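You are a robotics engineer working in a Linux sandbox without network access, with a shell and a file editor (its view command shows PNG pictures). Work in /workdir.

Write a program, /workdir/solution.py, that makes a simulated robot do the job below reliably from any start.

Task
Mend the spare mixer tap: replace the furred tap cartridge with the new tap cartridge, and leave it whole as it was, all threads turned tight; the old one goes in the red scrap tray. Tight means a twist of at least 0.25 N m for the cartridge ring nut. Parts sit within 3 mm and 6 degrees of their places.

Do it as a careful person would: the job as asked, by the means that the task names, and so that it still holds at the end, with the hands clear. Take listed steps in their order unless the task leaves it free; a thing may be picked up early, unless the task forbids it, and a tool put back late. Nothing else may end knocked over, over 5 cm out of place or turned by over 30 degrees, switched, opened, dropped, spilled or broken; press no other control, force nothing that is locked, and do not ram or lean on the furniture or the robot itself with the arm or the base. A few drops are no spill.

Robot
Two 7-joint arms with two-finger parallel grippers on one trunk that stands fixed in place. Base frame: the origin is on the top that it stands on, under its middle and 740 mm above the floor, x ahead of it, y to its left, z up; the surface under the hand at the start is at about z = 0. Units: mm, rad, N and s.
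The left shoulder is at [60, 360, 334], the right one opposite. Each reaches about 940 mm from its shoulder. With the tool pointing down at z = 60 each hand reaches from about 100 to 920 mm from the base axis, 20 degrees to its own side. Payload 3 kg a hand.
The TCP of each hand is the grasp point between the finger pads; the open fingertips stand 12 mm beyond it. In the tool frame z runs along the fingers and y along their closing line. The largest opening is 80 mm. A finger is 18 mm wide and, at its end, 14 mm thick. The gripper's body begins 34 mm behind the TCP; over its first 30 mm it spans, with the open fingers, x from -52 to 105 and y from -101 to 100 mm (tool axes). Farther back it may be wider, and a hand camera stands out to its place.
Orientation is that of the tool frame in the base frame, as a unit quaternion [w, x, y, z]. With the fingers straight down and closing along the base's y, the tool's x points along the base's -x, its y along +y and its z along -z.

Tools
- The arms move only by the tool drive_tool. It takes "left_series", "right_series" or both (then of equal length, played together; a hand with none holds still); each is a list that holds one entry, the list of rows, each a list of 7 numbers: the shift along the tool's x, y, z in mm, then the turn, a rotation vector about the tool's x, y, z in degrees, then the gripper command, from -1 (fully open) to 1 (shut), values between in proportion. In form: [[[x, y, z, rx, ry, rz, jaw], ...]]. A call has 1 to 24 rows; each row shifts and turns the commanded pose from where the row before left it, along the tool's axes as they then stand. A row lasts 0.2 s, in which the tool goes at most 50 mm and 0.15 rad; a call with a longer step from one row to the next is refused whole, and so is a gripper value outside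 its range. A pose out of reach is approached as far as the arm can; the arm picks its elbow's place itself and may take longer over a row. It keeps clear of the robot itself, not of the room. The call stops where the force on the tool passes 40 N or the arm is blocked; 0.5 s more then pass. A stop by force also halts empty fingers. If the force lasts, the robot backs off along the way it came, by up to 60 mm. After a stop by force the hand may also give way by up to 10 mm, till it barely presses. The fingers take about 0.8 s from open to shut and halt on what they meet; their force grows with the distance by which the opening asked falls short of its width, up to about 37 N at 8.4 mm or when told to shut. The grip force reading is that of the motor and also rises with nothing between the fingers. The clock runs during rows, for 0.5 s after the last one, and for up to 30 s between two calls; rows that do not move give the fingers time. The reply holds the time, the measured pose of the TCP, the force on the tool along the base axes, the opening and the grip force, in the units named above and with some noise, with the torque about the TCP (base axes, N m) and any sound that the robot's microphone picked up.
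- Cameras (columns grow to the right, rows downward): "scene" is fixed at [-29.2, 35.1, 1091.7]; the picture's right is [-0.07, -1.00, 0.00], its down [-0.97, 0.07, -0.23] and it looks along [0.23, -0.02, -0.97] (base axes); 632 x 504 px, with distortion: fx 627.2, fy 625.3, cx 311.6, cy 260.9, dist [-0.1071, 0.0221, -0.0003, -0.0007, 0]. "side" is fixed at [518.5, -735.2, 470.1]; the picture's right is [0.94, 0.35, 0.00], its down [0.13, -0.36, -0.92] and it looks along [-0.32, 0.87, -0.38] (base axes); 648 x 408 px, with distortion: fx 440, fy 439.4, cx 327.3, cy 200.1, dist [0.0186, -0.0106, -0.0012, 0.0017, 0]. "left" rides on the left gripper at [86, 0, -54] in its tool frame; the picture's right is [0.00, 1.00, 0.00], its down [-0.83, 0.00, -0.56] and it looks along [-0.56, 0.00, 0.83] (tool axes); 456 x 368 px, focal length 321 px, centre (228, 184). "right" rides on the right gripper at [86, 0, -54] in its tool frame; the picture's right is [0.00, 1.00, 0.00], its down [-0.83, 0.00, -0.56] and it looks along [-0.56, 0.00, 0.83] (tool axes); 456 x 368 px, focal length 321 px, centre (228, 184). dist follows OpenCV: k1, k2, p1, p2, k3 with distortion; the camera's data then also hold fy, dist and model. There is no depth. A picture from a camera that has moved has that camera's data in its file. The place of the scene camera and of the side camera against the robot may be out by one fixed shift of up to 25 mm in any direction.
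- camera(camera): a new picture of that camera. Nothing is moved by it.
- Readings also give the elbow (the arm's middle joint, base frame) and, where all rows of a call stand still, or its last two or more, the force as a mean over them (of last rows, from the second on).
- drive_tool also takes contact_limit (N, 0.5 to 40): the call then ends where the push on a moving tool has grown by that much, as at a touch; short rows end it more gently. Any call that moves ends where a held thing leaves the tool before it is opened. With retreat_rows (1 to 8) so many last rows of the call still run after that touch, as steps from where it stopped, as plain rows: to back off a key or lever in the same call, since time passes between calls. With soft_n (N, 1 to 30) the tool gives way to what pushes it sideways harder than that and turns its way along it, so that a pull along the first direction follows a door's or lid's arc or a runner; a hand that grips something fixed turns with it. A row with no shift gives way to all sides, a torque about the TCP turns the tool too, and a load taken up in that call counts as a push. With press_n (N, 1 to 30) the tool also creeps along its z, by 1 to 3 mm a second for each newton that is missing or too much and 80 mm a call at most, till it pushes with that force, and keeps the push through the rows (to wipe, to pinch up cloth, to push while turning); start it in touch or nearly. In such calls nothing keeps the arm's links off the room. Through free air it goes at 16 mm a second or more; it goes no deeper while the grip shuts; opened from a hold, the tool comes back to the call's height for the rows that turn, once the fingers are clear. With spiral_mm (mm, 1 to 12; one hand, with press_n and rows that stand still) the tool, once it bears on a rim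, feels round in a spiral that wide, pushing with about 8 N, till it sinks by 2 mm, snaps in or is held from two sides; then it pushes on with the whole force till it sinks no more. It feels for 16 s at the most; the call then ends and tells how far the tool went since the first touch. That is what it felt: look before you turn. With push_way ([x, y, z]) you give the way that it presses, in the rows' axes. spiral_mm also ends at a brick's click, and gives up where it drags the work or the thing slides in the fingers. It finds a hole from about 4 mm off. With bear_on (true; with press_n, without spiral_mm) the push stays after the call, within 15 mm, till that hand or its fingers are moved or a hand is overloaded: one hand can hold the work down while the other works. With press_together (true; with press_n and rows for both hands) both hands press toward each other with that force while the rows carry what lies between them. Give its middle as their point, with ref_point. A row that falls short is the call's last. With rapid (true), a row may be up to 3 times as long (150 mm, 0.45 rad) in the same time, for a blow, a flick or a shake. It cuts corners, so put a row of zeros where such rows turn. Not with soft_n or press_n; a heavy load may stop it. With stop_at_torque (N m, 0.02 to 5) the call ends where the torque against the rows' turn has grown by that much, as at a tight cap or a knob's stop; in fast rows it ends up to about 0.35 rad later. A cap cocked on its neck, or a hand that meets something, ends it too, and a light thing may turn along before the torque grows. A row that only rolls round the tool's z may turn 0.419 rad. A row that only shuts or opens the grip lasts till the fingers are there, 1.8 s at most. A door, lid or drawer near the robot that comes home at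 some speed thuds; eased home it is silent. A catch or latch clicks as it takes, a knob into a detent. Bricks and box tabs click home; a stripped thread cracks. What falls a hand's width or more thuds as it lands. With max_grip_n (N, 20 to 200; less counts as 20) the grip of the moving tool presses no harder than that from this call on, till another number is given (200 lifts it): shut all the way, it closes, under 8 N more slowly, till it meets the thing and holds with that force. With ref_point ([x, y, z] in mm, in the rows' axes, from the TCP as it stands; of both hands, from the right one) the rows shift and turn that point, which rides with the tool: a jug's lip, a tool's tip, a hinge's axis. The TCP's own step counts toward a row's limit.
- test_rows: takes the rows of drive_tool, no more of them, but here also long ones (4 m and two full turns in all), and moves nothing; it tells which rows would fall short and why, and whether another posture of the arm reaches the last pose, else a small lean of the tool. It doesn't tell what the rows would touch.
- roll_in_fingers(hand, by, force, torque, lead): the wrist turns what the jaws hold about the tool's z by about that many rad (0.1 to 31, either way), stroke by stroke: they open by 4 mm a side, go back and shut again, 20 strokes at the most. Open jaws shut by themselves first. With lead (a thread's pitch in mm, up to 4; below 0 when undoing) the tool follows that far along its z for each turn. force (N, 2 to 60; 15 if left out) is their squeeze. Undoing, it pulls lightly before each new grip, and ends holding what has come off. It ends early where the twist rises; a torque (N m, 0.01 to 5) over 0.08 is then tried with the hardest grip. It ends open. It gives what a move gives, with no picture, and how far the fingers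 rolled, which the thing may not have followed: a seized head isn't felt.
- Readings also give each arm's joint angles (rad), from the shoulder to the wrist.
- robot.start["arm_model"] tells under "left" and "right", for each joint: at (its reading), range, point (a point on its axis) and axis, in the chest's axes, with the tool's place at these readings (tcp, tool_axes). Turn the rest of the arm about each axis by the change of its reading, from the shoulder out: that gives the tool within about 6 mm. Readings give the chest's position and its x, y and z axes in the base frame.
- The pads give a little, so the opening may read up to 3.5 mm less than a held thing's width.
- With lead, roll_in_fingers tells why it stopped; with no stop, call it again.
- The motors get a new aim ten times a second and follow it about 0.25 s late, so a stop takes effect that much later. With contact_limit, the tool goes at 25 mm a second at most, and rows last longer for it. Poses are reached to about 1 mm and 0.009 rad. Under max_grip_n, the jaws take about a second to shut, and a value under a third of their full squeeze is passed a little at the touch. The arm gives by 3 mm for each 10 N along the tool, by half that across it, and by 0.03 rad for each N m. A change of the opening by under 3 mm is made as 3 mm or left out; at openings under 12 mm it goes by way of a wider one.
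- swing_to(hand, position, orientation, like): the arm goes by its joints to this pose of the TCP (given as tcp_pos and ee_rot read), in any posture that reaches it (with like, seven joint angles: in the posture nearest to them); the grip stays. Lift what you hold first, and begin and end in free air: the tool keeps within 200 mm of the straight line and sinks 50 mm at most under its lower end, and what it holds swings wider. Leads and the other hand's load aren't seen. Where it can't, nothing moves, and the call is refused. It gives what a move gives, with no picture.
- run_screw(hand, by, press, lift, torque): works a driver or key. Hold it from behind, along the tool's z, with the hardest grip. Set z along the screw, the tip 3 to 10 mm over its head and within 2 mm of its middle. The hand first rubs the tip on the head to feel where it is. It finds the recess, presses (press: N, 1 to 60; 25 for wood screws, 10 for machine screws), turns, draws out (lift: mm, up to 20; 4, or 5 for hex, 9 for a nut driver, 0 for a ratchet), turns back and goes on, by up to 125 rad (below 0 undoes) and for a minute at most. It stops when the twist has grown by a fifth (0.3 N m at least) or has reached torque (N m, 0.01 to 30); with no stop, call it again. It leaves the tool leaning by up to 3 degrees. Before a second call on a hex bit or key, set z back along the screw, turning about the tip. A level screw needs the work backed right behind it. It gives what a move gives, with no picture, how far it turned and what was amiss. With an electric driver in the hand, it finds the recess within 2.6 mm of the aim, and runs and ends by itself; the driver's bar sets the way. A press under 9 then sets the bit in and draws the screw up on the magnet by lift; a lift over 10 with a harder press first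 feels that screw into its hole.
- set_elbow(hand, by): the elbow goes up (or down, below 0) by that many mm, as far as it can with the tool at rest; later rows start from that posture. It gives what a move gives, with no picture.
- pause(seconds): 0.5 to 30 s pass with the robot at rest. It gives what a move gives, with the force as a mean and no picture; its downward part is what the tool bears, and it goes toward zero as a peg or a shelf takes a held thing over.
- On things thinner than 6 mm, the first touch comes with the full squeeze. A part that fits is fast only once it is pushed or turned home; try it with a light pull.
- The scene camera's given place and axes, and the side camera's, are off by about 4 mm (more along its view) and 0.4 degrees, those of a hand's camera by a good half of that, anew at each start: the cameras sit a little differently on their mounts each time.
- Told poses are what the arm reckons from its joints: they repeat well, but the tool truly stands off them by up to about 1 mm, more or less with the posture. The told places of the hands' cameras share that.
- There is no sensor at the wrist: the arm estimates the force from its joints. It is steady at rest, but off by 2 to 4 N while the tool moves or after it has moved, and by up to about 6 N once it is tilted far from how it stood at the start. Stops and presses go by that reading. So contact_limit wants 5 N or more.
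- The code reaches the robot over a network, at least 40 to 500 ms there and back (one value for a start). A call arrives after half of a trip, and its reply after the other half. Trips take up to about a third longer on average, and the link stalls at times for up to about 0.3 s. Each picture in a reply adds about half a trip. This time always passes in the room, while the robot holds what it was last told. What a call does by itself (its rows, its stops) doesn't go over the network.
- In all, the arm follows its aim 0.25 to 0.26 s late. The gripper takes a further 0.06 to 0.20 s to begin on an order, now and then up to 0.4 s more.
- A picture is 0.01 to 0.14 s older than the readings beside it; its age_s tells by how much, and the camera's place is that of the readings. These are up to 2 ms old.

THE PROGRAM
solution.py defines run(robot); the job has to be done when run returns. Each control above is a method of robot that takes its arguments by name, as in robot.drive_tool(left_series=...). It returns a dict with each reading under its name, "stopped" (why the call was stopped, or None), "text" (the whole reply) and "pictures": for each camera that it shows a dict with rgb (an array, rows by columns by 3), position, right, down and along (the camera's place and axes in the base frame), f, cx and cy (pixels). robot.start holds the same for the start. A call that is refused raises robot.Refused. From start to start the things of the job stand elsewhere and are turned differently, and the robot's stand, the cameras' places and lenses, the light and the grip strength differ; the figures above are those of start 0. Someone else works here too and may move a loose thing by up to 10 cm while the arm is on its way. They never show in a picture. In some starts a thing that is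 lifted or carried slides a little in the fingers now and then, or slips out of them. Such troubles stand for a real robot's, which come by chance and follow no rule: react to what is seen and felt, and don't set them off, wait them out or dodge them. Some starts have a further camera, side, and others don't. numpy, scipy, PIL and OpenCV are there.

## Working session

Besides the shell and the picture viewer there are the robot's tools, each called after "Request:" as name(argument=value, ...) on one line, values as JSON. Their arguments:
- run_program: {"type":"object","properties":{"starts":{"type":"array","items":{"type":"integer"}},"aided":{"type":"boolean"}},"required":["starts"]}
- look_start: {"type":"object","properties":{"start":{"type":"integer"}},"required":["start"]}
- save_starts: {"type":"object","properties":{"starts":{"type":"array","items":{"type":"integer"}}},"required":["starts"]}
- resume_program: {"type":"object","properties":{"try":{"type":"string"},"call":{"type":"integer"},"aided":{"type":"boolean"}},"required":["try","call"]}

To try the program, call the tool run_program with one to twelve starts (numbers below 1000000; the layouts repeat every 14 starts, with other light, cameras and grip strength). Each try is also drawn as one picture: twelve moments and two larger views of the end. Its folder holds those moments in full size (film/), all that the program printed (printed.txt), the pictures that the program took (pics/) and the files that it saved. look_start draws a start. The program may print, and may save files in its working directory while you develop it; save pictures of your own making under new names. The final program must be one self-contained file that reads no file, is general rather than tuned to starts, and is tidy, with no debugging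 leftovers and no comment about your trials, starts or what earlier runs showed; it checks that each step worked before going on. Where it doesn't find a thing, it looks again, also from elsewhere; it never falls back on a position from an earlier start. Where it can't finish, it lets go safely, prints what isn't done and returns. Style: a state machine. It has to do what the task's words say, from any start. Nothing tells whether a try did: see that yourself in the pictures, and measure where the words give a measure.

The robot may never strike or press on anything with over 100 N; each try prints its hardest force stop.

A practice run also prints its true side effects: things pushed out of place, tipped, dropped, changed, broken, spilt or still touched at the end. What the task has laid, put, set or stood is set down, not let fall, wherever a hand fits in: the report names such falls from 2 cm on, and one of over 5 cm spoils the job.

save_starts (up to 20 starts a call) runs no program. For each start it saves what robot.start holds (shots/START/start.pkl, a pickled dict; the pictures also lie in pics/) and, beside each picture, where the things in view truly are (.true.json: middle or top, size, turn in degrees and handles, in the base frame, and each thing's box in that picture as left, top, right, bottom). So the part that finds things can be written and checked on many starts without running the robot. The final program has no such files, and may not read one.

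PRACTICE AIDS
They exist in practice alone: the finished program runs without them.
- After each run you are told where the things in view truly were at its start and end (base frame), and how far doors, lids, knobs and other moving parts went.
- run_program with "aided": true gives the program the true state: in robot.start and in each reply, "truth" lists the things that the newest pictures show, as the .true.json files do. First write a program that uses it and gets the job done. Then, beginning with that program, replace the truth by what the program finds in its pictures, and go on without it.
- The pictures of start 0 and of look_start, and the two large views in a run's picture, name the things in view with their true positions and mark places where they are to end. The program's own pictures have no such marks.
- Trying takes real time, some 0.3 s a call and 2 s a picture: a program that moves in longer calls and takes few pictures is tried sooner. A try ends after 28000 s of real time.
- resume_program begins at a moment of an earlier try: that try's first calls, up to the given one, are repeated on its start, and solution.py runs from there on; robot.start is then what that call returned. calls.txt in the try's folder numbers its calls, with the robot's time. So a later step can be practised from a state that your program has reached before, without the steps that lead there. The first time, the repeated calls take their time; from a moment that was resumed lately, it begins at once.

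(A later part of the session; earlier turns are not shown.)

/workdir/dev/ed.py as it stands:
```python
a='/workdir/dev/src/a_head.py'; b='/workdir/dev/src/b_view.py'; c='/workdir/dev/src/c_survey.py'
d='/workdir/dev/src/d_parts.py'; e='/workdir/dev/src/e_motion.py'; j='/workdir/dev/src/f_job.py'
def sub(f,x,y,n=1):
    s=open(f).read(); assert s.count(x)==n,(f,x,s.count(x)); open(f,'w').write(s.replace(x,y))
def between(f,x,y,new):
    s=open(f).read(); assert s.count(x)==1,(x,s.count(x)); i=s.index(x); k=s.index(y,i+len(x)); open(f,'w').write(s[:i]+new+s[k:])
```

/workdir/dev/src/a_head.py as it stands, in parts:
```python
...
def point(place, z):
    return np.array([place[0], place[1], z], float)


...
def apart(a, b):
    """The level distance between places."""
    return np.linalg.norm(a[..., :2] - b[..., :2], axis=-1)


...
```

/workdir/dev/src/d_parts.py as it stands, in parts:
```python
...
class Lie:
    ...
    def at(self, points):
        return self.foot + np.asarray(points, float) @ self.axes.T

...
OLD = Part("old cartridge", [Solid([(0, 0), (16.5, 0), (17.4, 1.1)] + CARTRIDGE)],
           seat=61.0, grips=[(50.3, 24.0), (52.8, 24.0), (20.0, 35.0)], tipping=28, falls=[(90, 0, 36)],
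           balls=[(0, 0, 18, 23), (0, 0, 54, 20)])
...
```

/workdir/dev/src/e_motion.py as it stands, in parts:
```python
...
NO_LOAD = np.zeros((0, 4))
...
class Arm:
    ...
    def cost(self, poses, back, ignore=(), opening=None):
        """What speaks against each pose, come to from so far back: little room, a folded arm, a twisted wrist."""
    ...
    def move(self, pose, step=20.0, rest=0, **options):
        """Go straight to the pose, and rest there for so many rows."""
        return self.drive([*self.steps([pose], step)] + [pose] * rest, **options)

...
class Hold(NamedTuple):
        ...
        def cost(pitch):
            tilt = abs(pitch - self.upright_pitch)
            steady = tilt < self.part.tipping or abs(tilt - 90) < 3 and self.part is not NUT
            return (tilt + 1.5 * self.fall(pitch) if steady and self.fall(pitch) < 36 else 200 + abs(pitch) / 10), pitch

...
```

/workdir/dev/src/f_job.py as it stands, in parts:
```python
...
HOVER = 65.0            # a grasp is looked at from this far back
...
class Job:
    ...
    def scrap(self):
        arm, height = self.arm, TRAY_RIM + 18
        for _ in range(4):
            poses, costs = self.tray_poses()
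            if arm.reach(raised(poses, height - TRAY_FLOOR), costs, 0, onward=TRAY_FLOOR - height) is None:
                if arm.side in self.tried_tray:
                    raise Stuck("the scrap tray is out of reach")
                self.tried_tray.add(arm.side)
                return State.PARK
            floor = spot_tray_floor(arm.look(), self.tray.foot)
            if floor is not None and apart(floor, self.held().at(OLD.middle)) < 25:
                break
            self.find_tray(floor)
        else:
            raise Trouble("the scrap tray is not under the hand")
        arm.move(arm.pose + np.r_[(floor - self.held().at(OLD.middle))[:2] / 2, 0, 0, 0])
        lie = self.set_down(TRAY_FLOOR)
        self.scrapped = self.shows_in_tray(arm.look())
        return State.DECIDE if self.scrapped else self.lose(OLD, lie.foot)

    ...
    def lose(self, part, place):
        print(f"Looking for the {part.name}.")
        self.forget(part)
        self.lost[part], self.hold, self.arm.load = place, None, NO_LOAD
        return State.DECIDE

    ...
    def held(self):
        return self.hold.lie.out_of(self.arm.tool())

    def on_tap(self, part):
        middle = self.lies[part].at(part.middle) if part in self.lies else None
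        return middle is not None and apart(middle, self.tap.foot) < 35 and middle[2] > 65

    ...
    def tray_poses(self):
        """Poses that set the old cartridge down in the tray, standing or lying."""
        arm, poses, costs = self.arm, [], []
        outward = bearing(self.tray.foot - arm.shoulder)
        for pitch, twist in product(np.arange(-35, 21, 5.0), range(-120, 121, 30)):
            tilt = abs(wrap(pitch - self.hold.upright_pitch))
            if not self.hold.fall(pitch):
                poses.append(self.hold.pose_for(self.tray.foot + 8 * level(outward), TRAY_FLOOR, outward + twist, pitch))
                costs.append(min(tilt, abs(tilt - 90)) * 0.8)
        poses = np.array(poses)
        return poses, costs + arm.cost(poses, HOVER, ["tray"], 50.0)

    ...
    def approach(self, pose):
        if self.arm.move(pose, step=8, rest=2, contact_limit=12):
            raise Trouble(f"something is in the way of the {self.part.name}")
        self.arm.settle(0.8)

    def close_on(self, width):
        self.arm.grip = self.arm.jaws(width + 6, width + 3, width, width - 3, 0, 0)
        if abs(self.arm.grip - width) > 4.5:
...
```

```bash
cd /workdir/dev; cat src/e_motion.py
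```

```text
# ------------------------------------------------------------------------------------ motion

LAYERS = np.linspace(0, 275, 16)        # whatever is large and has not been seen past counts as this high
MARGIN = 22.0                   # by so much a large thing may be mapped too big
STIFFNESS = 2.3                 # N for each mm that the hand is held back along its fingers
FINGERTIP = 12.3                # beyond the TCP
MAST = [((0, 0, 0), (0, 0, 60), 45), ((-60, 0, 92), (50, 0, 92), 33), ((-10, 0, 100), (-190, 0, 1000), 24)]
HAND = np.array([(x, y, z, 27) for x in (-24, 8) for y in (-76, -38, 0, 38, 76) for z in (-60, -85)]
                + [(86, 0, -54, 22), (55, 0, -72, 16), (-46, 0, -48, 8)]
                + [(0, 0, z, 54) for z in (-130, -175, -220)], float)      # balls: x, y, z, radius
TIP_CORNERS = np.array([(-9, FINGERTIP), (9, FINGERTIP)])               # x, z
BODY_CORNERS = np.array([(-52, -44.5), (96, -49), (-52, -130)])
FINGERS = np.array(list(product((-9.5, 0, 9.5), (-22, -12, -1.5, 1.5, 12, 22), np.arange(13, -35, -4.0))))  # from the pads
CAMERA, CAMERA_AIM = np.array([86.0, 0.0, -54.0]), np.array([-0.62, 0.0, 0.78])
NO_LOAD = np.zeros((0, 4))
FOREARM = np.array([(0, 0, 56), (0, 78, 54), (75, 80, 45), (145, 50, 48), (215, 0, 58)], float)   # back, inward, radius


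def hang(corners, pitch):
    """How far the lowest of these corners of the hand is under the TCP."""
    pitch = np.radians(pitch)
    return (np.stack([np.sin(pitch), np.cos(pitch)], axis=-1) @ corners.T).max(axis=-1)


def least_height(pitch):
    """How low over a level surface the TCP may go."""
    return max(hang(TIP_CORNERS, pitch), hang(BODY_CORNERS, pitch) + 4.5)


def straddles(pose, width, part, lie):
    """Tell whether the fingers, at this pose and so wide apart, are clear of the part."""
    fingers = lie.local(Lie.of_tool(pose).at(FINGERS + np.sign(FINGERS) * [0, width / 2, 0]))
    return not any(solid.holds(fingers).any() for solid in part.solids)


class Block:
    """An upright box with rounded corners; with no half length and half width, a cylinder."""

    def __init__(self, place, height, radius, heading=0.0, half=(0.0, 0.0)):
        self.middle, self.height, self.radius = point(place, 0), height, radius
        self.axes, self.half = level(heading + np.array([0.0, 90.0])), np.array(half, float)

    def corners(self):
        ways = level(np.arange(15, 360, 30.0))
        rim = self.middle + (np.sign(ways @ self.axes.T) * self.half) @ self.axes + self.radius * ways
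        return np.vstack([rim, rim + self.height * UP])

    def distance(self, points):
        aside = np.linalg.norm(np.maximum(abs((points - self.middle) @ self.axes.T) - self.half, 0), axis=-1)
        return np.hypot(np.maximum(aside - self.radius, 0), np.maximum(points[..., 2] - self.height, 0))


class Room:
    """What the hands must keep clear of."""

    def __init__(self):
        self.to_wall = np.zeros(GRID.shape[:2])
        self.to_clutter = np.zeros((len(LAYERS), *GRID.shape[:2]))
        self.things = {}        # name: blocks
        self.arms = []

    def columns(self):
        return MAST + [(point(arm.shoulder, 0), point(arm.shoulder, z), radius)
                       for arm in self.arms for z, radius in ((70, 82), (334, 60))]

    def map(self, overhead, close, small):
        """Map the large things and the walls. Space is free where a view shows the table through it."""
        def shows_table(view, z=0.0):
            return ndimage.binary_erosion(view.from_above(view.table, GRID + z * UP) > 0.5, iterations=1 + int(z / 100))

        def around(place, radius):
            return apart(GRID, place) < radius

        seen = np.any([shows_table(view) for view in overhead], axis=0)
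        hidden = [(overhead[0].on_level(overhead[0].project(point(arm.shoulder, z)), 0), 110 + z / 6)
                  for arm in self.arms for z in range(0, 420, 30)]
        free = np.any([seen, GRID[..., 0] < 0] + [around(*patch) for patch in small + hidden], axis=0)
        solid = cv2.morphologyEx((~free).astype(np.uint8), cv2.MORPH_CLOSE, disc(3))
        large = cv2.dilate(cv2.morphologyEx(solid, cv2.MORPH_OPEN, disc(90 / CELL)), disc(44 / CELL)) & solid
        empty = [np.any([large == 0] + [shows_table(view, z) for view in overhead + close], axis=0) for z in LAYERS]
        self.to_clutter = ndimage.distance_transform_edt(empty, sampling=(LAYERS[1], CELL, CELL))

        for view in close:
            seen |= shows_table(view) & around(view.origin, 1.3 * view.origin[2])
        inside = cv2.morphologyEx(seen.astype(np.uint8), cv2.MORPH_OPEN, disc(6)).astype(bool)
        for arm in self.arms:
            inside |= around(arm.shoulder, 170) | around(arm.home, 140)
        hull = cv2.convexHull(np.argwhere(inside)[:, ::-1].astype(np.int32))
        self.to_wall = ndimage.distance_transform_edt(cv2.fillConvexPoly(np.zeros_like(solid), hull, 1)) * CELL - 20

    def clearance(self, centres, radii, mover=None, ignore=()):
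        """How far each of these balls is from the nearest obstacle, the table apart."""
        z = centres[..., 2]
        cells = np.array([z / LAYERS[1], *np.moveaxis((centres - GRID[0, 0])[..., :2] / CELL, -1, 0)])
        gap = np.hypot(ndimage.map_coordinates(self.to_clutter, cells, order=1, mode="nearest"),
                       np.maximum(z - LAYERS[-1], 0)) + MARGIN * ("margin" in ignore)
        gap = np.minimum(gap, ndimage.map_coordinates(self.to_wall, cells[1:], order=1, mode="nearest"))
        for name, blocks in self.things.items():
            for block in () if name in ignore else blocks:
                gap = np.minimum(gap, block.distance(centres))
        limbs = [limb for arm in self.arms if arm is not mover and "arms" not in ignore for limb in arm.limbs()]
        for a, b, radius in self.columns() + limbs:
            gap = np.minimum(gap, distance_to_segment(centres, np.array(a, float), np.array(b, float)) - radius)
        return gap - radii


class Arm:
    """One arm: its reach, its way round obstacles, and the calls that move it."""

    UPPER, FORE, WRIST_BACK, WRIST_ASIDE = 326.6, 392.8, 207.0, 88.0
    SPAN = (196.0, 702.0)       # least and greatest distance from the shoulder to the wrist
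    ROOMY, TIGHT = 16.0, 3.0    # the clearance wanted on the way, and the least at a grasp

    def __init__(self, robot, side, room):
        self.robot, self.side, self.room = robot, side, room
        self.reply = robot.start
        self.shoulder = np.array([60.0, 360.0 if side == "left" else -360.0, 334.0])
        self.twist_middle = 45.0 if side == "right" else -45.0
        self.pose = np.zeros(5)                     # the commanded pose
        self.pose = self.home = self.measured()
        self.way_back = None                        # where its sweep out of the way began
        self.opening = 80.0                         # the commanded opening
        self.load = NO_LOAD                         # balls round the held part, in the tool's axes
        self.grip = 0.0                             # the opening at which that part is held
        self.latched = False                        # whether the last catch that it heard snapped in, or popped out
        self.barred = []                            # poses at which it has fallen short or met something
        self.mount = np.zeros(6)                    # the error of the hand camera's told place
        room.arms.append(self)

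    # Readings.

    def call(self, control, **arguments):
        self.reply = getattr(self.robot, control)(**arguments)
        for sound in re.findall(r"\b(?:snap|pop)\b", self.reply["text"]):
            self.latched = sound == "snap"

    def read(self, name):
        return np.array(self.reply[f"{self.side}_{name}"], float)

    def tool(self):
        return Lie(self.read("tcp_pos"), Rotation.from_quat(np.roll(self.read("ee_rot"), -1)).as_matrix())

    def measured(self):
        pose = pose_of(self.read("tcp_pos"), self.tool().axes)
        pose[3] = self.pose[3] + wrap(pose[3] - self.pose[3])
        return pose

    def force(self):
        return self.read("mean force" if f"{self.side}_mean force" in self.reply else "wrist_force")

    def look(self):
        return View(self.robot.camera(camera=self.side)["pictures"][self.side]).correct(self.mount)

    # The arm's shape, reckoned for the posture with the elbow up.

    def polar(self, pose):
        """Bearing and distance from the shoulder, height, twist of the wrist, and pitch."""
        away = pose[..., :3] - self.shoulder
        twist = wrap(pose[..., 3] - bearing(away) - self.twist_middle) + self.twist_middle
        return np.stack([bearing(away), np.hypot(away[..., 0], away[..., 1]), pose[..., 2], twist, pose[..., 4]], -1)

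    def unpolar(self, polar):
        place = self.shoulder + level(polar[..., 0]) * polar[..., 1:2]
        return np.stack([place[..., 0], place[..., 1], polar[..., 2], polar[..., 0] + polar[..., 3], polar[..., 4]], -1)

    def joints(self, poses):
        """The elbow, the wrist, and the margin of reach at these poses."""
        fingers = tool_axes(poses)[..., 2]
        flange = poses[..., :3] - self.WRIST_BACK * fingers
        across = level(bearing(flange - self.shoulder) + 90)
        aside = unit(np.cross(fingers, across))
        wrist = flange - self.WRIST_ASIDE * aside
        span = np.linalg.norm(wrist - self.shoulder, axis=-1, keepdims=True)
        toward = (wrist - self.shoulder) / span
        along = (self.UPPER ** 2 - self.FORE ** 2 + span ** 2) / (2 * span)
        upward = unit(UP - toward * toward[..., 2:])
        elbow = self.shoulder + along * toward + np.sqrt(np.maximum(self.UPPER ** 2 - along ** 2, 0)) * upward
        polar = self.polar(poses)
        forearm = unit(wrist - elbow)
        bend = np.degrees(np.arctan2((forearm * aside).sum(axis=-1), (forearm * fingers).sum(axis=-1)))
        skew = np.degrees(np.arcsin(abs((fingers * across).sum(axis=-1))))
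        margins = [span[..., 0] - self.SPAN[0], self.SPAN[1] - span[..., 0],
                   1.5 * (bend + 19), 3 * (30 + np.clip(bend, 0, 45) / 3 - skew),
                   150 - abs(polar[..., 3] - self.twist_middle), 156 - abs(polar[..., 0])]
        return elbow, wrist, np.min(margins, axis=0)

    def posture(self, pose):
        """The joint angles of the posture with the elbow up, near enough to choose it by."""
        elbow, wrist, _ = self.joints(pose)
        turn = bearing(wrist - self.shoulder)
        upper, fore, fingers = (np.degrees(np.arctan2(limb @ level(turn), limb[2])) for limb in
                                (elbow - self.shoulder, wrist - elbow, tool_axes(pose)[:, 2]))
        upper, fore, mirror = upper - 14.6, fore % 360 + 12.1, np.sign(self.twist_middle)
        twist = self.polar(pose)[3] + wrap(self.polar(pose)[0] - turn)
        return np.radians([mirror * turn, upper, 0, fore - upper, 0, wrap(fingers - fore), -mirror * twist])

    def limbs(self):
        elbow, wrist, _ = self.joints(self.pose)
        across, axes = level(self.polar(self.pose)[0] + 90), tool_axes(self.pose)
        palm = self.pose[:3] - 60 * axes[:, 2]
        return [(self.shoulder - 70 * across, self.shoulder + 70 * across, 52), (self.shoulder, elbow, 62),
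                (elbow, wrist, 70), (wrist, palm, 70), (palm - 70 * axes[:, 1], palm + 70 * axes[:, 1], 60)]

    def clearance(self, poses, ignore=(), opening=None):
        """The clearance of the hand, its load and the forearm at each pose; below 0 if out of reach."""
        half = (self.opening if opening is None else opening) / 2
        fingers = [(0, sign * (half + out), z, radius) for sign in (-1, 1)
                   for out, z, radius in ((8, 2, 11), (11, -12, 13), (14, -26, 15))]
        balls = np.vstack([HAND, fingers, self.load])
        elbow, wrist, reach = self.joints(poses)
        centres = poses[..., None, :3] + balls[:, :3] @ np.swapaxes(tool_axes(poses), -1, -2)
        inward = level(bearing(wrist - self.shoulder) + 2 * self.twist_middle)
        forearm = wrist[..., None, :] + FOREARM[:, :2] @ np.stack([unit(elbow - wrist), inward], axis=-2)
        gaps = self.room.clearance(np.concatenate([centres, forearm], axis=-2), np.r_[balls[:, 3], FOREARM[:, 2]],
                                   self, ignore)
        over_table = poses[..., 2] - hang(BODY_CORNERS, poses[..., 4])
        return np.where(reach < 0, reach - 100, np.minimum(gaps.min(axis=-1), over_table))

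    # Planning.

    def cost(self, poses, back, ignore=(), opening=None):
        """What speaks against each pose, come to from so far back: little room, a folded arm, a twisted wrist."""
        way = np.stack([backed_off(poses, distance) for distance in np.linspace(0, back, 3 if back else 1)])
        room = self.clearance(way, ignore, opening).min(axis=0)
        strain = np.maximum(30 - self.joints(poses)[2], 0) + abs(self.polar(poses)[..., 3]) / 20
        for pose in self.barred:
            strain += 50 * (apart(poses, pose) + abs(wrap(poses[..., 3:] - pose[3:])).sum(axis=-1) < 70)
        return np.where(room > self.TIGHT, strain - np.minimum(room, 40) / 2 - np.minimum(room, 15) + 35, np.inf)

    def routes(self, goal):
        """Free ways to the goal, the lowest first; each is a list of legs, each an array of poses."""
        a, b = self.polar(self.pose), self.polar(goal)
        ends = self.clearance(np.array([self.pose, goal]))
        wanted = min(self.ROOMY, ends.min() - 1)
        share = np.linspace(0, 1, 21)[:, None]
        early, late = np.clip(2.5 * share, 0, 1), np.clip(2.5 * share - 1.5, 0, 1)
        turns = [(share, share), (early, early), (late, late)] + [(early, late), (late, early)] * int(abs(a - b)[4] > 20)
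        low, high = sorted((a[2], b[2]))
        heights = [None] + [high + rise for rise in (0, 25, 55, 90, 140, 200, 270, 340, -90, -180) if high + rise >= low]
        for height, bulge, turn in product(heights, (0, 60, -60, 140, -140), turns):
            across = a + (b - a) * np.hstack([share, share, share, *turn])
            across[:, 1] += bulge * np.sin(np.pi * share[:, 0])
            if height is not None:
                across[:, 2] = height
            legs = [np.linspace(a, across[0], 9), across, np.linspace(across[-1], b, 9)]
            legs = [self.unpolar(leg) for leg in legs if np.ptp(leg, axis=0).max() > 0.01]
            way = np.vstack([goal, *legs])
            away = np.minimum(*(np.linalg.norm((way - end)[:, :3], axis=1) for end in (self.pose, goal)))
            if (self.clearance(way) >= np.maximum(wanted, np.minimum(away / 8 - 8, 7))).all():
                yield legs

    def series(self, poses, openings=None):
        poses = np.vstack([self.pose, poses])
        axes = tool_axes(poses)
        shifts = np.einsum("nij,ni->nj", axes[:-1], np.diff(poses[:, :3], axis=0))
        turns = Rotation.from_matrix(np.swapaxes(axes[:-1], 1, 2) @ axes[1:]).as_rotvec(degrees=True)
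        grips = 1 - np.array(openings or [self.opening] * len(shifts)) / 40
        return {f"{self.side}_series": [np.c_[shifts, turns, grips].tolist()]}

    def can_follow(self, poses):
        return not self.robot.test_rows(**self.series(poses)).get(f"{self.side} hand would fall short")

    def can_turn(self, start, end):
        """Tell whether the hand, now above the start, could turn to its yaw, go down to it and turn on to the end."""
        above = raised(start, self.pose[2] - start[2])
        turn = self.polar(start)[3] - self.polar(self.pose)[3]
        return self.can_follow([*np.linspace(above - [0, 0, 0, turn, 0], above, 4), *np.linspace(start, end, 4)])

    # Moving.

    def drive(self, poses, openings=None, **options):
        """Play these poses, one a row. Tells whether the call was stopped by a touch or a twist."""
        for first in range(0, len(poses), 24):
            batch = np.array(poses[first:first + 24])
            self.call("drive_tool", **self.series(batch, openings), **options)
            stopped, short = self.reply["stopped"], "as far as the arm can" in self.reply["text"]
            self.pose = batch[-1]
            if stopped or short:
                self.pose = raised(self.measured(), -self.force()[2] / STIFFNESS)
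            if len(self.load) and self.read("opening") < self.grip - 3:
                raise Trouble("the part has slipped")
            if short or (stopped and (not options or "left the tool" in stopped)):
                self.barred.append(batch[-1])
                kind = OutOfReach if short or "arm near" in stopped else Trouble
                raise kind(f"the {self.side} arm was stopped: {stopped or 'out of reach'}")
            if stopped:
                return True
        return False

    def steps(self, leg, step):
        """The leg cut into rows."""
        leg = np.vstack([self.pose, leg])
        leg[:, 3] = np.unwrap(leg[:, 3], period=360)
        change = np.diff(leg, axis=0)
        cost = np.maximum(np.linalg.norm(change[:, :3], axis=1) / step, np.hypot(change[:, 3], change[:, 4]) / 8)
        clock = np.r_[0, np.cumsum(cost + 1e-6)]
        ticks = np.linspace(0, clock[-1], int(np.ceil(clock[-1])) + 1)[1:]
        return np.stack([np.interp(ticks, clock, column) for column in leg.T], axis=1)

    def move(self, pose, step=20.0, rest=0, **options):
        """Go straight to the pose, and rest there for so many rows."""
        return self.drive([*self.steps([pose], step)] + [pose] * rest, **options)

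    def travel(self, goal, then=()):
        """Go round the obstacles to the goal, if the arm can do that and then go on as told."""
        for _, legs in zip(range(5), self.routes(goal)):
            corners = [pose for leg in legs for pose in (leg[2::2] if len(leg) > 9 else leg[-1:])]
            if self.can_follow(corners + list(then) or [goal]):
                try:
                    for leg in legs:
                        self.drive(self.steps(leg, 25.0 if len(self.load) else 40.0))
                except OutOfReach:
                    return False
                return True
        return False

    def reach(self, poses, costs, back, onward=0.0):
        """Go and wait so far behind the best of these poses that the arm can go on to; return that pose."""
        poses = [poses[index] for index in np.argsort(costs)[:20] if np.isfinite(costs[index])]
        for _ in range(3):
            self.raise_elbow()
            for pose in poses:
                if self.travel(backed_off(pose, back), [raised(pose, onward)]):
                    self.raise_elbow()
                    self.settle()
                    return pose
            if not poses or not self.make_room():
                break
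        return None

    def make_room(self):
        """If the hand is hemmed in, go to a pose close by from which it can rise more freely."""
        shifts, share = (0, -50, 50), np.linspace(0, 1, 8)[:, None, None]
        changes = np.array(list(product(shifts, shifts, (0, 50), (0, -30, 30), (0, -self.pose[4], -20))))
        poses = self.pose + changes
        way = self.clearance(self.pose + share * changes)
        above = self.clearance(poses + share * np.outer(np.maximum(320 - poses[:, 2], 0), [0, 0, 1, 0, 0]))
        gains = np.minimum(above.min(axis=0), 25) - np.linalg.norm(changes, axis=1) / 20
        gains[way.min(axis=0) < min(way[0, 0], self.ROOMY) - 2] = -np.inf
        for index in np.argsort(-gains)[:10]:
            if gains[index] > gains[0] and self.can_follow([poses[index]]):
                self.move(poses[index], step=10)
                return True
        return False

    def settle(self, tolerance=1.1):
        """In free air: if the reckoned pose has drifted from the measured one, go to it anew."""
        goal = self.pose
        for _ in range(2):
            error = self.measured() - goal
            if np.linalg.norm(error[:3]) > tolerance or abs(wrap(error[3:])).max() > 0.9:
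                self.pose = self.measured()
                self.move(goal, rest=1)

    def jaws(self, *openings):
        """Take the fingers through these openings, one a row, and return the opening that they reach."""
        openings = np.clip(openings + openings[-1:], 0, 80).tolist()
        self.opening = openings[-1]
        self.drive([self.pose] * len(openings), openings)
        return float(self.read("opening"))

    def lower(self, pose):
        """Go down to the pose, the last of the way slowly, and stop at a touch."""
        near = raised(pose, np.clip(self.pose[2] - pose[2], 0, 9))
        rows = [*self.steps([near], 4), *np.linspace(near, pose, 6)[1:], pose, pose]
        self.drive(rows, contact_limit=9)

    def press(self, force, depth):
        """Push straight down with up to this force, but no more than so deep, or till a catch snaps in."""
        z = floor = self.measured()[2]
        while (push := self.force()[2]) < force - 2 and z > floor - depth and not self.latched:
            self.move(raised(self.pose, -min(0.7 * (force - push) + 1, 9) / STIFFNESS), step=2, rest=3)
            sunk, z = z - self.measured()[2], self.measured()[2]
            if sunk < 0.4 and self.force()[2] < push + 1:
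                break
        self.ease()

    def ease(self):
        """Take the push off what the hand bears on, without pulling at it."""
        z = self.measured()[2]
        for _ in range(3):
            if self.force()[2] > 6 and self.measured()[2] < z + 1:
                self.move(raised(self.pose, (self.force()[2] - 3) / STIFFNESS / 1.5), step=4, rest=2)
        self.pose = raised(self.measured(), -max(self.force()[2], 0) / STIFFNESS / 1.5)

    def feel_in(self):
        """Bear on a rim and feel round in a spiral, till what the hand holds sinks home."""
        self.drive([self.pose] * 3, press_n=12, spiral_mm=4)
        self.pose = self.measured()

    def roll(self, **options):
        """Let the wrist screw on what the fingers hold. Tells whether the twist rose to the torque asked."""
        wrist = self.read("joint angles")[6]
        self.call("roll_in_fingers", hand=self.side, **options)
        self.pose = self.pose - [0, 0, 0, np.sign(self.twist_middle) * np.degrees(self.read("joint angles")[6] - wrist), 0]
        self.pose, self.opening = self.measured(), float(self.read("opening"))
        return "torque asked" in (self.reply["stopped"] or "")

    def untwist(self):
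        """In free air: get back into the usual posture, if the wrist has been wound out of it."""
        if abs(self.read("joint angles") - self.posture(self.pose)).max() > 0.8:
            self.swing(self.pose)

    def raise_elbow(self):
        rise = self.joints(self.pose)[0][2] - self.read("elbow")[2]
        if rise > 6:
            self.call("set_elbow", hand=self.side, by=float(rise + 10))

    def swing(self, pose):
        """Go to a pose in free air by the joints, into the posture with the elbow up."""
        turn = np.roll(Rotation.from_matrix(tool_axes(pose)).as_quat(), 1)
        try:
            self.call("swing_to", hand=self.side, position=pose[:3].tolist(), orientation=turn.tolist(),
                      like=self.posture(pose).tolist())
        except self.robot.Refused:
            return
        self.pose = pose
        if self.reply["stopped"]:
            raise Stuck(f"the {self.side} arm has met something: {self.reply['stopped']}")

    def aloft(self, turn):
        """The high pose in which the arm points this way; behind the robot it stretches its elbow away."""
        distance = np.interp(np.abs(turn), (70, 110), (420, 490))
        return self.unpolar(np.stack(np.broadcast_arrays(turn, distance, 430.0, 0.0, 0.0), axis=-1))

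    def sweep(self, turn):
        """Sweep round the shoulder till the arm points this way: slowly and by feel, as it may be unseen."""
        start = self.polar(self.pose)
        for end in np.linspace(start[0], turn, int(abs(turn - start[0]) // 50) + 2)[1:]:
            touched = self.drive(self.steps(self.aloft(np.linspace(self.polar(self.pose)[0], end, 9))[1:], 40.0),
                                 contact_limit=14)
            if touched:
                self.move(self.aloft(self.polar(self.pose)[0] - 8 * np.sign(turn - start[0])))
            self.swing(self.pose)
            if touched:
                return


class Hold(NamedTuple):
    """A part in the fingers, with its lie in the tool's axes."""
    part: Part
    lie: Lie

    @property
    def upright_pitch(self):
        """The pitch at which the part would be upright."""
        return wrap(20 - np.degrees(np.arctan2(self.lie.axes[0, 2], -self.lie.axes[2, 2]))) - 20

    def pose_for(self, place, z, yaw, pitch=None):
        """The pose that has the part over the place, its lowest point at z; upright, if no pitch is given."""
        pose = pose_at(place, z, yaw, self.upright_pitch if pitch is None else pitch)
        lie = self.lie.out_of(Lie((0, 0, 0), tool_axes(pose)))
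        pose[:3] -= point(lie.at(self.part.middle) if lie.tilt > 8 else lie.foot, self.part.lowest(lie))
        return pose

    def fall(self, pitch):
        """How far over a surface the part still is when the hand, at this pitch, can go no lower."""
        return max(least_height(pitch) - 1 - self.pose_for((0, 0), 0, 0, pitch)[2], 0)

    def best_pitch(self):
        """The pitch for putting the part down, and what speaks against it: it should come to stand, or rest on its side."""
        def cost(pitch):
            tilt = abs(pitch - self.upright_pitch)
            steady = tilt < self.part.tipping or abs(tilt - 90) < 3 and self.part is not NUT
            return (tilt + 1.5 * self.fall(pitch) if steady and self.fall(pitch) < 36 else 200 + abs(pitch) / 10), pitch

        pitches = np.linspace(np.clip(self.upright_pitch, -91, 50), 0, 47 if abs(self.upright_pitch) > 20 else 3)
        return min(map(cost, pitches))[::-1]
```

```bash
cd /workdir/dev; cat src/b_view.py src/c_survey.py src/d_parts.py
```

```text
# ---------------------------------------------------------------------------------- pictures

TABLE_TINT = np.array([-0.14, 0.0, -0.25])       # log red, green and blue less log green


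class View:
    """One picture with the camera that took it."""

    def __init__(self, picture):
        self.rgb = np.ascontiguousarray(picture["rgb"][..., :3])
        self.told_origin = np.array(picture["position"], float)
        self.told_axes = unit(np.array([picture[k] for k in ("right", "down", "along")], float))
        self.focal = np.array([picture["f"], picture.get("fy", picture["f"])], float)
        self.centre = np.array([picture["cx"], picture["cy"]], float) - 0.5
        self.lens = np.array(picture.get("dist", np.zeros(5)), float)
        self.origin, self.axes = self.told_origin, self.told_axes
        self.kept = np.ones(self.rgb.shape[:2], np.float32)     # 0 where its edges have been wiped out

    def correct(self, mount):
        """Apply the error of the camera's mount: a shift and a turn, in the camera's own axes."""
        self.origin = self.told_origin + mount[:3] @ self.told_axes
        self.axes = Rotation.from_rotvec(np.radians(mount[3:])).as_matrix() @ self.told_axes
        return self

    def project(self, points):
        """The pixels of these points; far outside the picture for those that it cannot show."""
        local = (points - self.origin) @ self.axes.T
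        flat = local[..., :2] / np.maximum(local[..., 2:], 1e-3)
        square = np.minimum((flat ** 2).sum(axis=-1, keepdims=True), 2.0)
        return flat * (1 + self.lens[0] * square + self.lens[1] * square ** 2) * self.focal + self.centre

    def on_level(self, pixels, z):
        """The points at height z that these pixels show."""
        seen = flat = (np.asarray(pixels, float) - self.centre) / self.focal
        for _ in range(5):
            square = (flat ** 2).sum(axis=-1, keepdims=True)
            flat = seen / (1 + self.lens[0] * square + self.lens[1] * square ** 2)
        rays = flat @ self.axes[:2] + self.axes[2]
        return self.origin + rays * (z - self.origin[2]) / np.minimum(rays[..., 2:], -1e-3)

    def sample(self, image, points):
        """The values of an image of this view at these points."""
        pixels = self.project(points)
        return ndimage.map_coordinates(image, [pixels[..., 1], pixels[..., 0]], order=1)

    def from_above(self, image, points):
        """An image of this view, redrawn on a grid of points; zero where it shows nothing."""
        pixels = np.clip(self.project(points), -10, 5000).astype(np.float32)
        return cv2.remap(image.astype(np.float32), pixels, None, cv2.INTER_LINEAR)

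    @cached_property
    def logs(self):
        """Log red, green and blue, with the colour cast taken out by the table's known green."""
        logs = np.log(cv2.GaussianBlur(self.rgb.astype(np.float32), (0, 0), 0.7) + 12)
        tint = logs - logs[..., 1:2]
        green = (tint[..., 0] < -0.02) & (tint[..., 2] < -0.05) & (tint @ [0.65, 0, 0.35] < -0.09)
        if green.mean() > 0.05:
            logs -= np.clip(np.median(tint[green], axis=0) - TABLE_TINT, -0.15, 0.15).astype(np.float32)
        return logs

    @cached_property
    def blue(self):
        r, g, b = cv2.split(self.logs)
        return np.clip(np.minimum((b - g) / 0.2, (b - r - 0.12) / 0.3), 0, 1)

    @cached_property
    def red(self):
        r, g, b = cv2.split(self.logs)
        return (r - g > 0.45) & (g - b < 0.6 * (r - g))

    @cached_property
    def table(self):
        r, g, b = cv2.split(self.logs)
        return (g - 0.65 * r - 0.35 * b > 0.08) & (g > r + 0.01) & (g > b)

    @cached_property
    def edges(self):
        """Each pixel's edge, fine and blurred: its strength times the phasor of twice its direction."""
        image = cv2.GaussianBlur(np.sqrt(self.rgb.astype(np.float32) + 6), (0, 0), 0.8)
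        slope = (cv2.Scharr(image, -1, 1, 0) + 1j * cv2.Scharr(image, -1, 0, 1)) / 32
        phasor = (slope ** 2).mean(axis=2)
        strength = np.sqrt(abs(phasor)) + 1e-6
        phasor /= strength * (ndimage.maximum_filter(strength, 5) + 2.5 * np.median(strength) + 0.02)
        return [ndimage.gaussian_filter(phasor, blur) for blur in (0.0, 1.8)]

    def covered(self, shapes):
        """The pixels that these convex shapes cover, each given by its corners."""
        mask = np.zeros(self.rgb.shape[:2], np.uint8)
        for corners in shapes:
            cv2.fillConvexPoly(mask, cv2.convexHull(np.clip(self.project(corners), -3000, 3000).astype(np.int32)), 1)
        return mask > 0

    def unchanged(self, before):
        """The pixels that look as they did in an earlier view of the same, fixed camera."""
        change = self.logs - before.logs
        return abs(change - np.median(change, axis=(0, 1))).max(axis=2) < 0.25

    def without(self, pixels, points):
        """This view with its edges wiped out at these pixels and round these points."""
        view = copy(self)
        view.kept = (~pixels).astype(np.float32)
        for pixel in np.rint(self.project(points)).astype(int).tolist():
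            cv2.circle(view.kept, pixel, 4, 0, -1)
        view.edges = [edges * view.kept for edges in self.edges]
        return view


def blobs(mask):
    """The connected patches of a mask, each as an array of (column, row) pairs."""
    labels, _ = ndimage.label(mask, np.ones((3, 3)))
    return [np.argwhere(labels[box] == n + 1)[:, ::-1] + [box[1].start, box[0].start]
            for n, box in enumerate(ndimage.find_objects(labels))]


def disc(radius):
    return cv2.getStructuringElement(cv2.MORPH_ELLIPSE, (2 * round(radius) + 1,) * 2)


# ------------------------------------------------------------------------- the table from afar

CELL = 4.0
GRID = np.dstack([*np.meshgrid(np.arange(-100, 900, CELL), np.arange(-850, 850, CELL), indexing="ij"),
                  np.zeros((250, 425))])
PLATE, PLINTH, TRAY = (80, 60), (50, 42), (65, 50)       # half lengths and half widths
TRAY_FLOOR, TRAY_RIM = 4.0, 25.0


def spot_tap(view):
    """The middle of the tap's dark plate with the white plinth on it, or None."""
    points = GRID + 10 * UP
    table = view.from_above(view.table, points)
    grey = view.from_above(~view.table & ~view.red, points)
    light = view.from_above(view.logs.mean(axis=2), points)
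    x, y = np.meshgrid(*[np.arange(-32, 33) * CELL] * 2, indexing="ij")
    best = np.zeros(table.shape)
    for angle in range(0, 180, 10):
        cos, sin, _ = level(angle)

        def box(half, margin):
            return (abs(x * cos + y * sin) < half[0] + margin) & (abs(y * cos - x * sin) < half[1] + margin)

        def mean(image, area):
            return cv2.filter2D(image, -1, (area / area.sum()).astype(np.float32))

        contrast = mean(light, box(PLINTH, -3) & ~box(PLINTH, -14)) - mean(light, box(PLATE, -3) & ~box(PLINTH, 4))
        score = mean(grey, box(PLATE, -3)) ** 3 * mean(table, box(PLATE, 18) & ~box(PLATE, 6))
        best = np.maximum(best, score * np.clip(contrast / 0.3, 0, 1))
    return GRID[np.unravel_index(best.argmax(), best.shape)] if best.max() > 0.3 else None


def spot_tray(view):
    """The tray's middle, the way its long side runs, and whether all of it shows; or None."""
    points = GRID + 0.8 * TRAY_RIM * UP
    table = view.from_above(view.table, points) > 0.5
    found = []
    for cells in blobs(view.from_above(view.red, points) > 0.5):
        outline = GRID[cells[:, 1], cells[:, 0], :2].astype(np.float32)
        middle, size, angle = cv2.minAreaRect(outline)
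        patch = np.zeros(table.shape, np.uint8)
        cv2.fillConvexPoly(patch, cv2.convexHull(cells.astype(np.int32)), 1)
        border = cv2.dilate(patch, disc(4)) > cv2.dilate(patch, disc(2))
        misfit = abs(max(size) - 2 * TRAY[0]) + abs(min(size) - 2 * TRAY[1])
        if min(size) > 40 and max(size) < 175 and table[border].mean() > 0.4:
            found.append((misfit, point(middle, 0), angle + 90 * (size[1] > size[0])))
    if not found:
        return None
    misfit, middle, angle = min(found, key=lambda item: item[0])
    return middle, angle, misfit < 25


def spot_tray_floor(view, near):
    """A place that surely lies well inside the tray, even if only a piece of the tray shows; or None."""
    distance = apart(GRID, near)
    patches = blobs((view.from_above(view.red, GRID + 0.7 * TRAY_RIM * UP) > 0.5) & (distance < 200))
    if not patches:
        return None
    hull = cv2.convexHull(np.vstack([cells for cells in patches if len(cells) > max(map(len, patches)) / 5]))
    depth = CELL * ndimage.distance_transform_edt(cv2.fillConvexPoly(np.zeros(distance.shape, np.uint8), hull, 1))
    best = np.unravel_index((np.minimum(depth, 48) - distance / 8).argmax(), depth.shape)
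    return GRID[best] if depth[best] > 36 else None


def spot_blue(view):
    """Where the blue body of the new cartridge shows, or None."""
    points = GRID + 22 * UP
    blue, table = view.from_above(view.blue, points), view.from_above(view.table, points)
    around = cv2.filter2D(table, -1, disc(12) / disc(12).sum())
    amount = cv2.filter2D(blue, -1, disc(6).astype(np.float32)) * CELL ** 2
    off_mast = apart(GRID, np.zeros(2)) > 85
    score = cv2.GaussianBlur(amount * around * off_mast, (0, 0), 2)
    return GRID[np.unravel_index(score.argmax(), score.shape)] if score.max() > 70 else None


def spot_loose(view, known, near, span):
    """Places within the span where something small shows that is neither table nor known, the likeliest first."""
    points, plain = GRID + 15 * UP, view.table | view.red | known
    table, other = view.from_above(plain, points), view.from_above(~plain, points)
    ring = disc(16) - np.pad(disc(10), 6)
    inner, around, shown = (cv2.filter2D(image, -1, area / area.sum())
                            for image, area in ((other, disc(4)), (table, ring), (table + other, ring)))
    distance = apart(GRID, near)
    score = cv2.GaussianBlur(inner * around / np.maximum(shown, 0.3), (0, 0), 1.2)
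    peaks = (score == ndimage.maximum_filter(score, 9)) & (score > 0.25) & (distance < span)
    return GRID[peaks][np.argsort((distance / span / 3 - score)[peaks])]


# ------------------------------------------------------------------------------------ shapes

CHANCE = 0.15           # the share of its edges that a thing may seem to show where it is not
MOUNT_ERROR = np.array([2.0, 2.0, 2.0, 0.2, 0.2, 0.2])


class Lie:
    """How a thing lies: the middle of its foot, and its axes (front, side, own up) as columns."""

    def __init__(self, foot, axes=np.eye(3)):
        self.foot, self.axes = np.array(foot, float), axes

    @classmethod
    def standing(cls, place, z=0.0, heading=0.0):
        return cls(point(place, z), np.stack([level(heading), level(heading + 90), UP], axis=1))

    @property
    def heading(self):
        return bearing(self.axes[:, 1]) - 90

    @property
    def tilt(self):
        return np.degrees(np.arccos(np.clip(self.axes[2, 2], -1, 1)))

    def at(self, points):
        return self.foot + np.asarray(points, float) @ self.axes.T

    @classmethod
    def of_tool(cls, pose):
        return cls(pose[:3], tool_axes(pose))

    def local(self, points):
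        return (points - self.foot) @ self.axes

    def out_of(self, frame):
        """This lie, given within that frame, as it is outside of it."""
        return Lie(frame.at(self.foot), frame.axes @ self.axes)

    def within(self, frame):
        return Lie(frame.local(self.foot), frame.axes.T @ self.axes)

    def nudged(self, change):
        """Turned about the origin by the last three numbers, and shifted by the first three."""
        return self.out_of(Lie(change[:3], Rotation.from_rotvec(change[3:], degrees=True).as_matrix()))


class Solid:
    """A profile of (radius, height) corners, swept round an upright axis or round a rectangle."""

    SPACING = 3.0

    def __init__(self, profile, half=(0.0, 0.0), ahead=0.0, slope=0.0):
        self.half, self.ahead, self.slope, self.base = np.array(half, float), ahead, slope, 0.0
        profile = np.array(profile, float)
        self.mask = np.zeros((600, 200), np.uint8)
        cv2.fillPoly(self.mask, [np.rint(4 * profile).astype(np.int32)], 1)
        self.mask = cv2.erode(self.mask, disc(2))

        arc = max(int(profile[:, 0].max() / 2.2), 5)
        track = []              # place, outward direction, turn and straight length of each piece of the sweep
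        for quarter, corner in enumerate([(1, 1), (-1, 1), (-1, -1), (1, -1)]):
            corner, side = point(self.half * corner, 0), 2 * half[quarter % 2]
            track += [(corner, 90 * (quarter + (n + 0.5) / arc), 90 / arc, 0) for n in range(arc)]
            pieces = int(np.ceil(side / (1.5 * self.SPACING)))
            track += [(corner + side * (n + 0.5) / pieces * level(90 * quarter + 180), 90 * quarter + 90, 0,
                       side / pieces) for n in range(pieces)]
        runs = np.diff(profile, axis=0)
        normals = unit(runs[:, ::-1] * [1, -1])
        edges = []              # place, run, the normals on either side, and whether it is a crease
        for place, angle, turn, straight in track:
            def swept(flat, aside=0.0):
                return flat[0] * level(angle + aside) + flat[1] * UP

            for corner, before, after in zip(profile[1:], normals, normals[1:]):
                run = (straight + corner[0] * np.radians(turn)) * level(angle + 90)
                edges.append((place + swept(corner), run, swept(before), swept(after), before @ after < 0.75))
            for corner, run, normal in zip(profile, runs, normals) if turn else ():
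                pieces = int(np.ceil(np.linalg.norm(run) / self.SPACING)) * (normal[0] > 0.2)
                edges += [(place + swept(corner + run * (n + 0.5) / pieces), swept(run) / pieces,
                           swept(normal, -turn / 2), swept(normal, turn / 2), False) for n in range(pieces)]
        self.places, self.runs, self.before, self.after, self.crease = map(np.array, zip(*edges))
        for vectors in (self.places, self.runs):
            vectors[:, 2] += slope * vectors[:, 0]
        self.places[:, 0] += ahead

    def lifted(self, height):
        solid = copy(self)
        solid.places, solid.base = self.places + height * UP, height
        return solid

    def holds(self, points):
        x, y, z = points[..., 0] - self.ahead, points[..., 1], points[..., 2] - self.base
        radius = np.hypot(np.maximum(abs(x) - self.half[0], 0), np.maximum(abs(y) - self.half[1], 0))
        cells = np.rint(4 * np.array([z - self.slope * x, radius])).astype(int)
        return self.mask[np.clip(cells[0], 0, 599), np.clip(cells[1], 0, 199)] & (cells[0] > 1)


class Outline:
    """The edges that a thing made of these solids shows in a view, when it lies so."""

    def __init__(self, solids, lie, view):
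        eye, places, runs = lie.local(view.origin), [], []
        for solid in solids:
            before, after = ((normals * (eye - solid.places)).sum(axis=1) > 0 for normals in (solid.before, solid.after))
            shown = (before != after) | (solid.crease & before)
            places.append(solid.places[shown])
            runs.append(solid.runs[shown])
        places, runs = np.vstack(places), np.vstack(runs)
        rays = places + np.geomspace(1, 140, 32)[:, None, None] * unit(eye - places)
        pixels = view.project(lie.at(places))
        shown = ~np.any([solid.holds(rays) for solid in solids], axis=(0, 1))
        shown &= ((pixels > 2) & (pixels < np.array(view.rgb.shape[1::-1]) - 3)).all(axis=1)
        run = (view.project(lie.at(places + runs)) - pixels)[shown] @ [1, 1j] + 1e-9
        spots = pixels[shown] @ [1, 1j]
        gaps = (spots[:, None] - spots) * abs(run) / run
        crowd = ((abs(gaps.real) <= abs(run) / 2) & (abs(gaps.imag) < 2)).sum(axis=1)
        self.view, self.places = view, places[shown]
        self.lengths, self.across = abs(run) / crowd, -np.conj(run) / run

    def found(self, points, blurred=False):
        """How well the picture shows each piece of edge, if the pieces are at these points."""
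        return (self.view.sample(self.view.edges[blurred], points) * self.across).real

    def match(self, points, blurred=False):
        return self.found(points, blurred) @ self.lengths

    def gain(self, lie):
        """The pixels of edge that the picture shows, beyond what it would by chance."""
        return self.match(lie.at(self.places)) - CHANCE * self.lengths.sum()

    def share(self, lie):
        """The share of the edges that the picture shows, among those of the direction that does worst."""
        weights = self.lengths * (1 + (self.across * np.exp(0.25j * np.pi * np.arange(8))[:, None]).real) ** 2
        points = lie.at(self.places)
        return (weights @ self.found(points) / (weights @ self.view.sample(self.view.kept, points) + 20)).min()


class Fit(NamedTuple):
    """A lie, the pixels of edge that speak for it, and the share of its edges in the view that shows it worst."""
    lie: Lie
    gain: float
    share: float


def best_of(fits):
    return max(fits, key=lambda found: found.gain * max(found.share, 0.01))


def polish(values, outlines_at, cost):
    """Minimise a cost on the blurred edges and then on the fine ones, with the outlines renewed in between."""
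    for blurred in (True, False, False):
        outlines = outlines_at(values)
        values = optimize.minimize(cost, values, (outlines, blurred), method="L-BFGS-B",
                                   options={"eps": 0.02, "maxiter": 25}).x
    return values, outlines


def fit(solids, lie, views, leeway, frame=None):
    """Bring the lie into line with the pictures, within the leeway for its shift and turn along the frame's axes."""
    frame, leeway = frame or Lie(lie.at(solids[0].places.mean(axis=0))), np.array(leeway, float)
    start, free = lie.within(frame), leeway > 0

    def moved(values):
        change = np.zeros(6)
        change[free] = values
        return start.nudged(change).out_of(frame)

    def cost(values, outlines, blurred):
        lie = moved(values)
        return 3 * ((values / leeway[free]) ** 2).sum() - sum(o.match(lie.at(o.places), blurred) for o in outlines)

    values, outlines = polish(np.zeros(free.sum()), lambda x: [Outline(solids, moved(x), view) for view in views], cost)
    lie = moved(values)
    gain = sum(outline.gain(lie) for outline in outlines) - 3 * ((values / leeway[free]) ** 2).sum()
    return Fit(lie, gain, min(outline.share(lie) for outline in outlines))


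def search(solids, lies, view, span, leeway):
    """Try each of these lies at level shifts within the span; fit the likeliest, and return the best fit."""
    steps = np.linspace(-span, span, int(span / 1.25) + 1)
    shifts = np.array([(x, y, 0) for x, y in product(steps, steps)])
    likely = []
    for lie in lies:
        outline = Outline(solids, lie, view)
        gains = outline.match(lie.at(outline.places) + shifts[:, None], True) - CHANCE / 2 * outline.lengths.sum()
        likely.append((gains.max(), Lie(lie.foot + shifts[gains.argmax()], lie.axes)))
    likely.sort(key=lambda item: -item[0])
    return best_of(fit(solids, lie, [view], leeway) for _, lie in likely[:6])


def calibrate(solids, lie, views):
    """From views all round a standing thing, find both where it stands and the error of the camera's mount."""
    def placed(values):
        for view in views:
            view.correct(values[3:])
        return Lie.standing(lie.foot[:2] + values[:2], 0.0, lie.heading + values[2])

    def cost(values, outlines, blurred):
        lie = placed(values)
        return 10 * ((values[3:] / MOUNT_ERROR) ** 2).sum() - sum(o.match(lie.at(o.places), blurred) for o in outlines)

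    values, _ = polish(np.zeros(9), lambda x: [Outline(solids, placed(x), view) for view in views], cost)
    return placed(values), values[3:]


# ------------------------------------------------------------------------------------- parts

class Part:
    """A round part. Its heights count from its foot."""

    def __init__(self, name, solids, seat, grips, balls, tipping, falls):
        self.name, self.solids = name, solids
        self.seat = seat                            # the height of its foot when it is home in the tap
        self.grips = grips                          # heights at which the TCP may hold it, with its width there
        self.grip, self.width = grips[0]
        self.balls = np.array(balls, float)         # x, y, z, radius: they enclose it
        self.tipping = tipping                      # the tilt up to which it falls back on its foot
        self.falls = falls                          # how else it may rest: roll, dip, headings worth trying
        self.middle = self.balls[0, :3]
        self.skin = np.vstack([solid.places for solid in solids])

    def lowest(self, lie):
        return lie.at(self.skin)[:, 2].min()

    def rests(self, place, z):
        """The ways in which it may rest at a place, on a level surface at height z."""
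        for roll, dip, headings in [(0, 0, 48 if len(self.solids) > 1 else 1)] + self.falls:
            for heading in np.arange(headings) * 360 / headings:
                lie = Lie((0, 0, 0), Rotation.from_euler("xyz", [roll, dip, heading], degrees=True).as_matrix())
                yield Lie(point(place - lie.at(self.middle), z - self.lowest(lie)), lie.axes)


TAP = [Solid([(0, 18), (26.8, 18), (23.2, 22), (23.2, 78.2), (20.5, 78.2), (20.5, 94.5), (19, 94.5), (19, 61), (0, 61)]),
       Solid([(0, 0), (1, 0), (1, 6.5), (0, 6.5)], half=(77.9, 57.7)),
       Solid([(0, 6.5), (11.9, 6.5), (11.9, 13), (10.7, 16.1), (8.1, 17.9), (0, 18)], half=(37.4, 33))]
CARTRIDGE = [(17.4, 34.3), (16.6, 35.1), (12, 35.1), (12, 47.8), (10.8, 49), (4.7, 49), (4.7, 66), (3.6, 67.5), (0, 68)]
LEVER = Part("lever",
             [Solid([(0, 0), (20.7, 0), (20.4, 22.4), (17.2, 24.8), (12, 26.8), (0, 27.5)]),
              Solid([(0, 22.5), (9.2, 22.5), (10.7, 24), (10.7, 25.3), (9.2, 26.8), (0, 26.8)],
                    half=(28.4, 0), ahead=49.1, slope=0.12)],
             seat=113.5, grips=[(14.3, 42.0), (4.0, 42.0)], tipping=42, falls=[(180, -3, 48), (90, 7, 48), (-90, 7, 48)],
             balls=[(0, 0, 14, 24), (38, 0, 24, 13), (58, 0, 26, 13), (78, 0, 28, 13)])
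NUT = Part("ring nut",
           [Solid([(21.5, 13.5), (21.5, 0), (24.7, 0), (24.9, 11), (23.6, 16), (20.5, 20.5), (17, 24), (12.5, 24.5),
                   (12.5, 13.5), (21.5, 13.5), (21.5, 13)])],
           seat=84.0, grips=[(13.3, 50.0), (8.0, 50.0)], tipping=57, falls=[(180, 0, 1), (90, 0, 24)], balls=[(0, 0, 12, 27)])
OLD = Part("old cartridge", [Solid([(0, 0), (16.5, 0), (17.4, 1.1)] + CARTRIDGE)],
           seat=61.0, grips=[(50.3, 24.0), (52.8, 24.0), (20.0, 35.0)], tipping=28, falls=[(90, 0, 36)],
           balls=[(0, 0, 18, 23), (0, 0, 54, 20)])
NEW = Part("new cartridge", [Solid([(0, 0), (16.5, 0), (17.3, 1.1), (17.3, 8.7), (17.4, 8.7)] + CARTRIDGE)],
           seat=OLD.seat, grips=OLD.grips, tipping=OLD.tipping, falls=OLD.falls, balls=OLD.balls)
MOUTH, STEM_TOP = 95.0, 129.0
THREAD_PITCH, THREAD_TURN = 1.5, 1080.0


def assembly(parts):
    """The tap with these parts in their places."""
    return TAP + [solid.lifted(part.seat) for part in parts for solid in part.solids]
```

```bash
cd /workdir/dev; cp -r src src_v5; cat > /tmp/x.py <<'EOF'
from ed import *
sub(j, "self.lost[part], self.hold, self.arm.load = place, None, NO_LOAD", "self.lost[part], self.hold, self.arm.load = point(place, 0), None, NO_LOAD", 1)
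sub(j, """arm.cost(poses, HOVER, ["tray"], 50.0)""", """arm.cost(poses, HOVER, ["tray", "tray's rim"], 50.0)""", 1)
sub(j, """        for _ in range(4):
            poses, costs = self.tray_poses()""", """        for leeway in (25, 25, 45, 45):
            poses, costs = self.tray_poses()""", 1)
sub(j, "apart(floor, self.held().at(OLD.middle)) < 25:", "apart(floor, self.held().at(OLD.middle)) < leeway:", 1)
sub(j, """        if self.arm.move(pose, step=8, rest=2, contact_limit=12):
            raise Trouble""", """        if self.arm.move(pose, step=8, rest=2, contact_limit=12):
            self.arm.barred.append(pose)
            for part, lie in list(self.lies.items()):
                if part is not self.part and not self.on_tap(part) and apart(lie.foot, pose) < 130:
                    self.lose(part, lie.at(part.middle))
            raise Trouble""", 1)
EOF
PYTHONPATH=. python3 /tmp/x.py; cat build.sh drop2.py; ./build.sh log.py dbg.py drop2.py 2>&1 | tail -3; cd ..; ls
```

```text
#!/bin/bash
# build.sh [extra dev files...]
cd /workdir; cat dev/src/[a-y]_*.py > solution.py; for f in "$@"; do cat $f >> solution.py; done; python3 -m py_compile solution.py && wc -l solution.py

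# ---- dev only: let each part fall beside the tap, to practise recoveries
_mount=Job.mount; _scrap=Job.scrap; _left={}
def _fall(s):
    part,arm=s.part,s.arm
    if not _left.get(part) or abs(s.hold.upright_pitch)>20 or arm is not s.worker: return
    _left[part]-=1; side=bearing(arm.pose[:3]-s.tap.foot) if apart(arm.pose,s.tap.foot)>60 else bearing(s.tray.foot-s.tap.foot)
    P=np.array([s.hold.pose_for(s.tap.foot+level(side+_rng.uniform(-50,50))*_rng.uniform(35,95),_rng.uniform(100,140),y,_rng.uniform(-15,15)) for y in range(0,360,15)])
    pose=arm.reach(P,arm.cost(P,0),0); _p('   DROPPED',part.name,pose)
    if pose is None: return
    arm.call('drive_tool',**arm.series(np.array([arm.pose]*6),[arm.grip+4]*3+[0]*3)); raise Trouble('dropped')
Job.mount=lambda s: _fall(s) or _mount(s)
Job.scrap=lambda s: _fall(s) or _scrap(s)
def run(robot):
    global _rng
    _rng=np.random.default_rng(int(robot.start['pictures']['scene']['rgb'].sum())); _left.update({LEVER:1,NUT:1,NEW:1,OLD:1})
    j=Job(Spy(robot)); j.TROUBLES=24; j.run()
cat: dbg.py: No such file or directory
cat: drop2.py: No such file or directory
1889 solution.py
__pycache__
dev
pics
runs
shots
solution.py
start0
```

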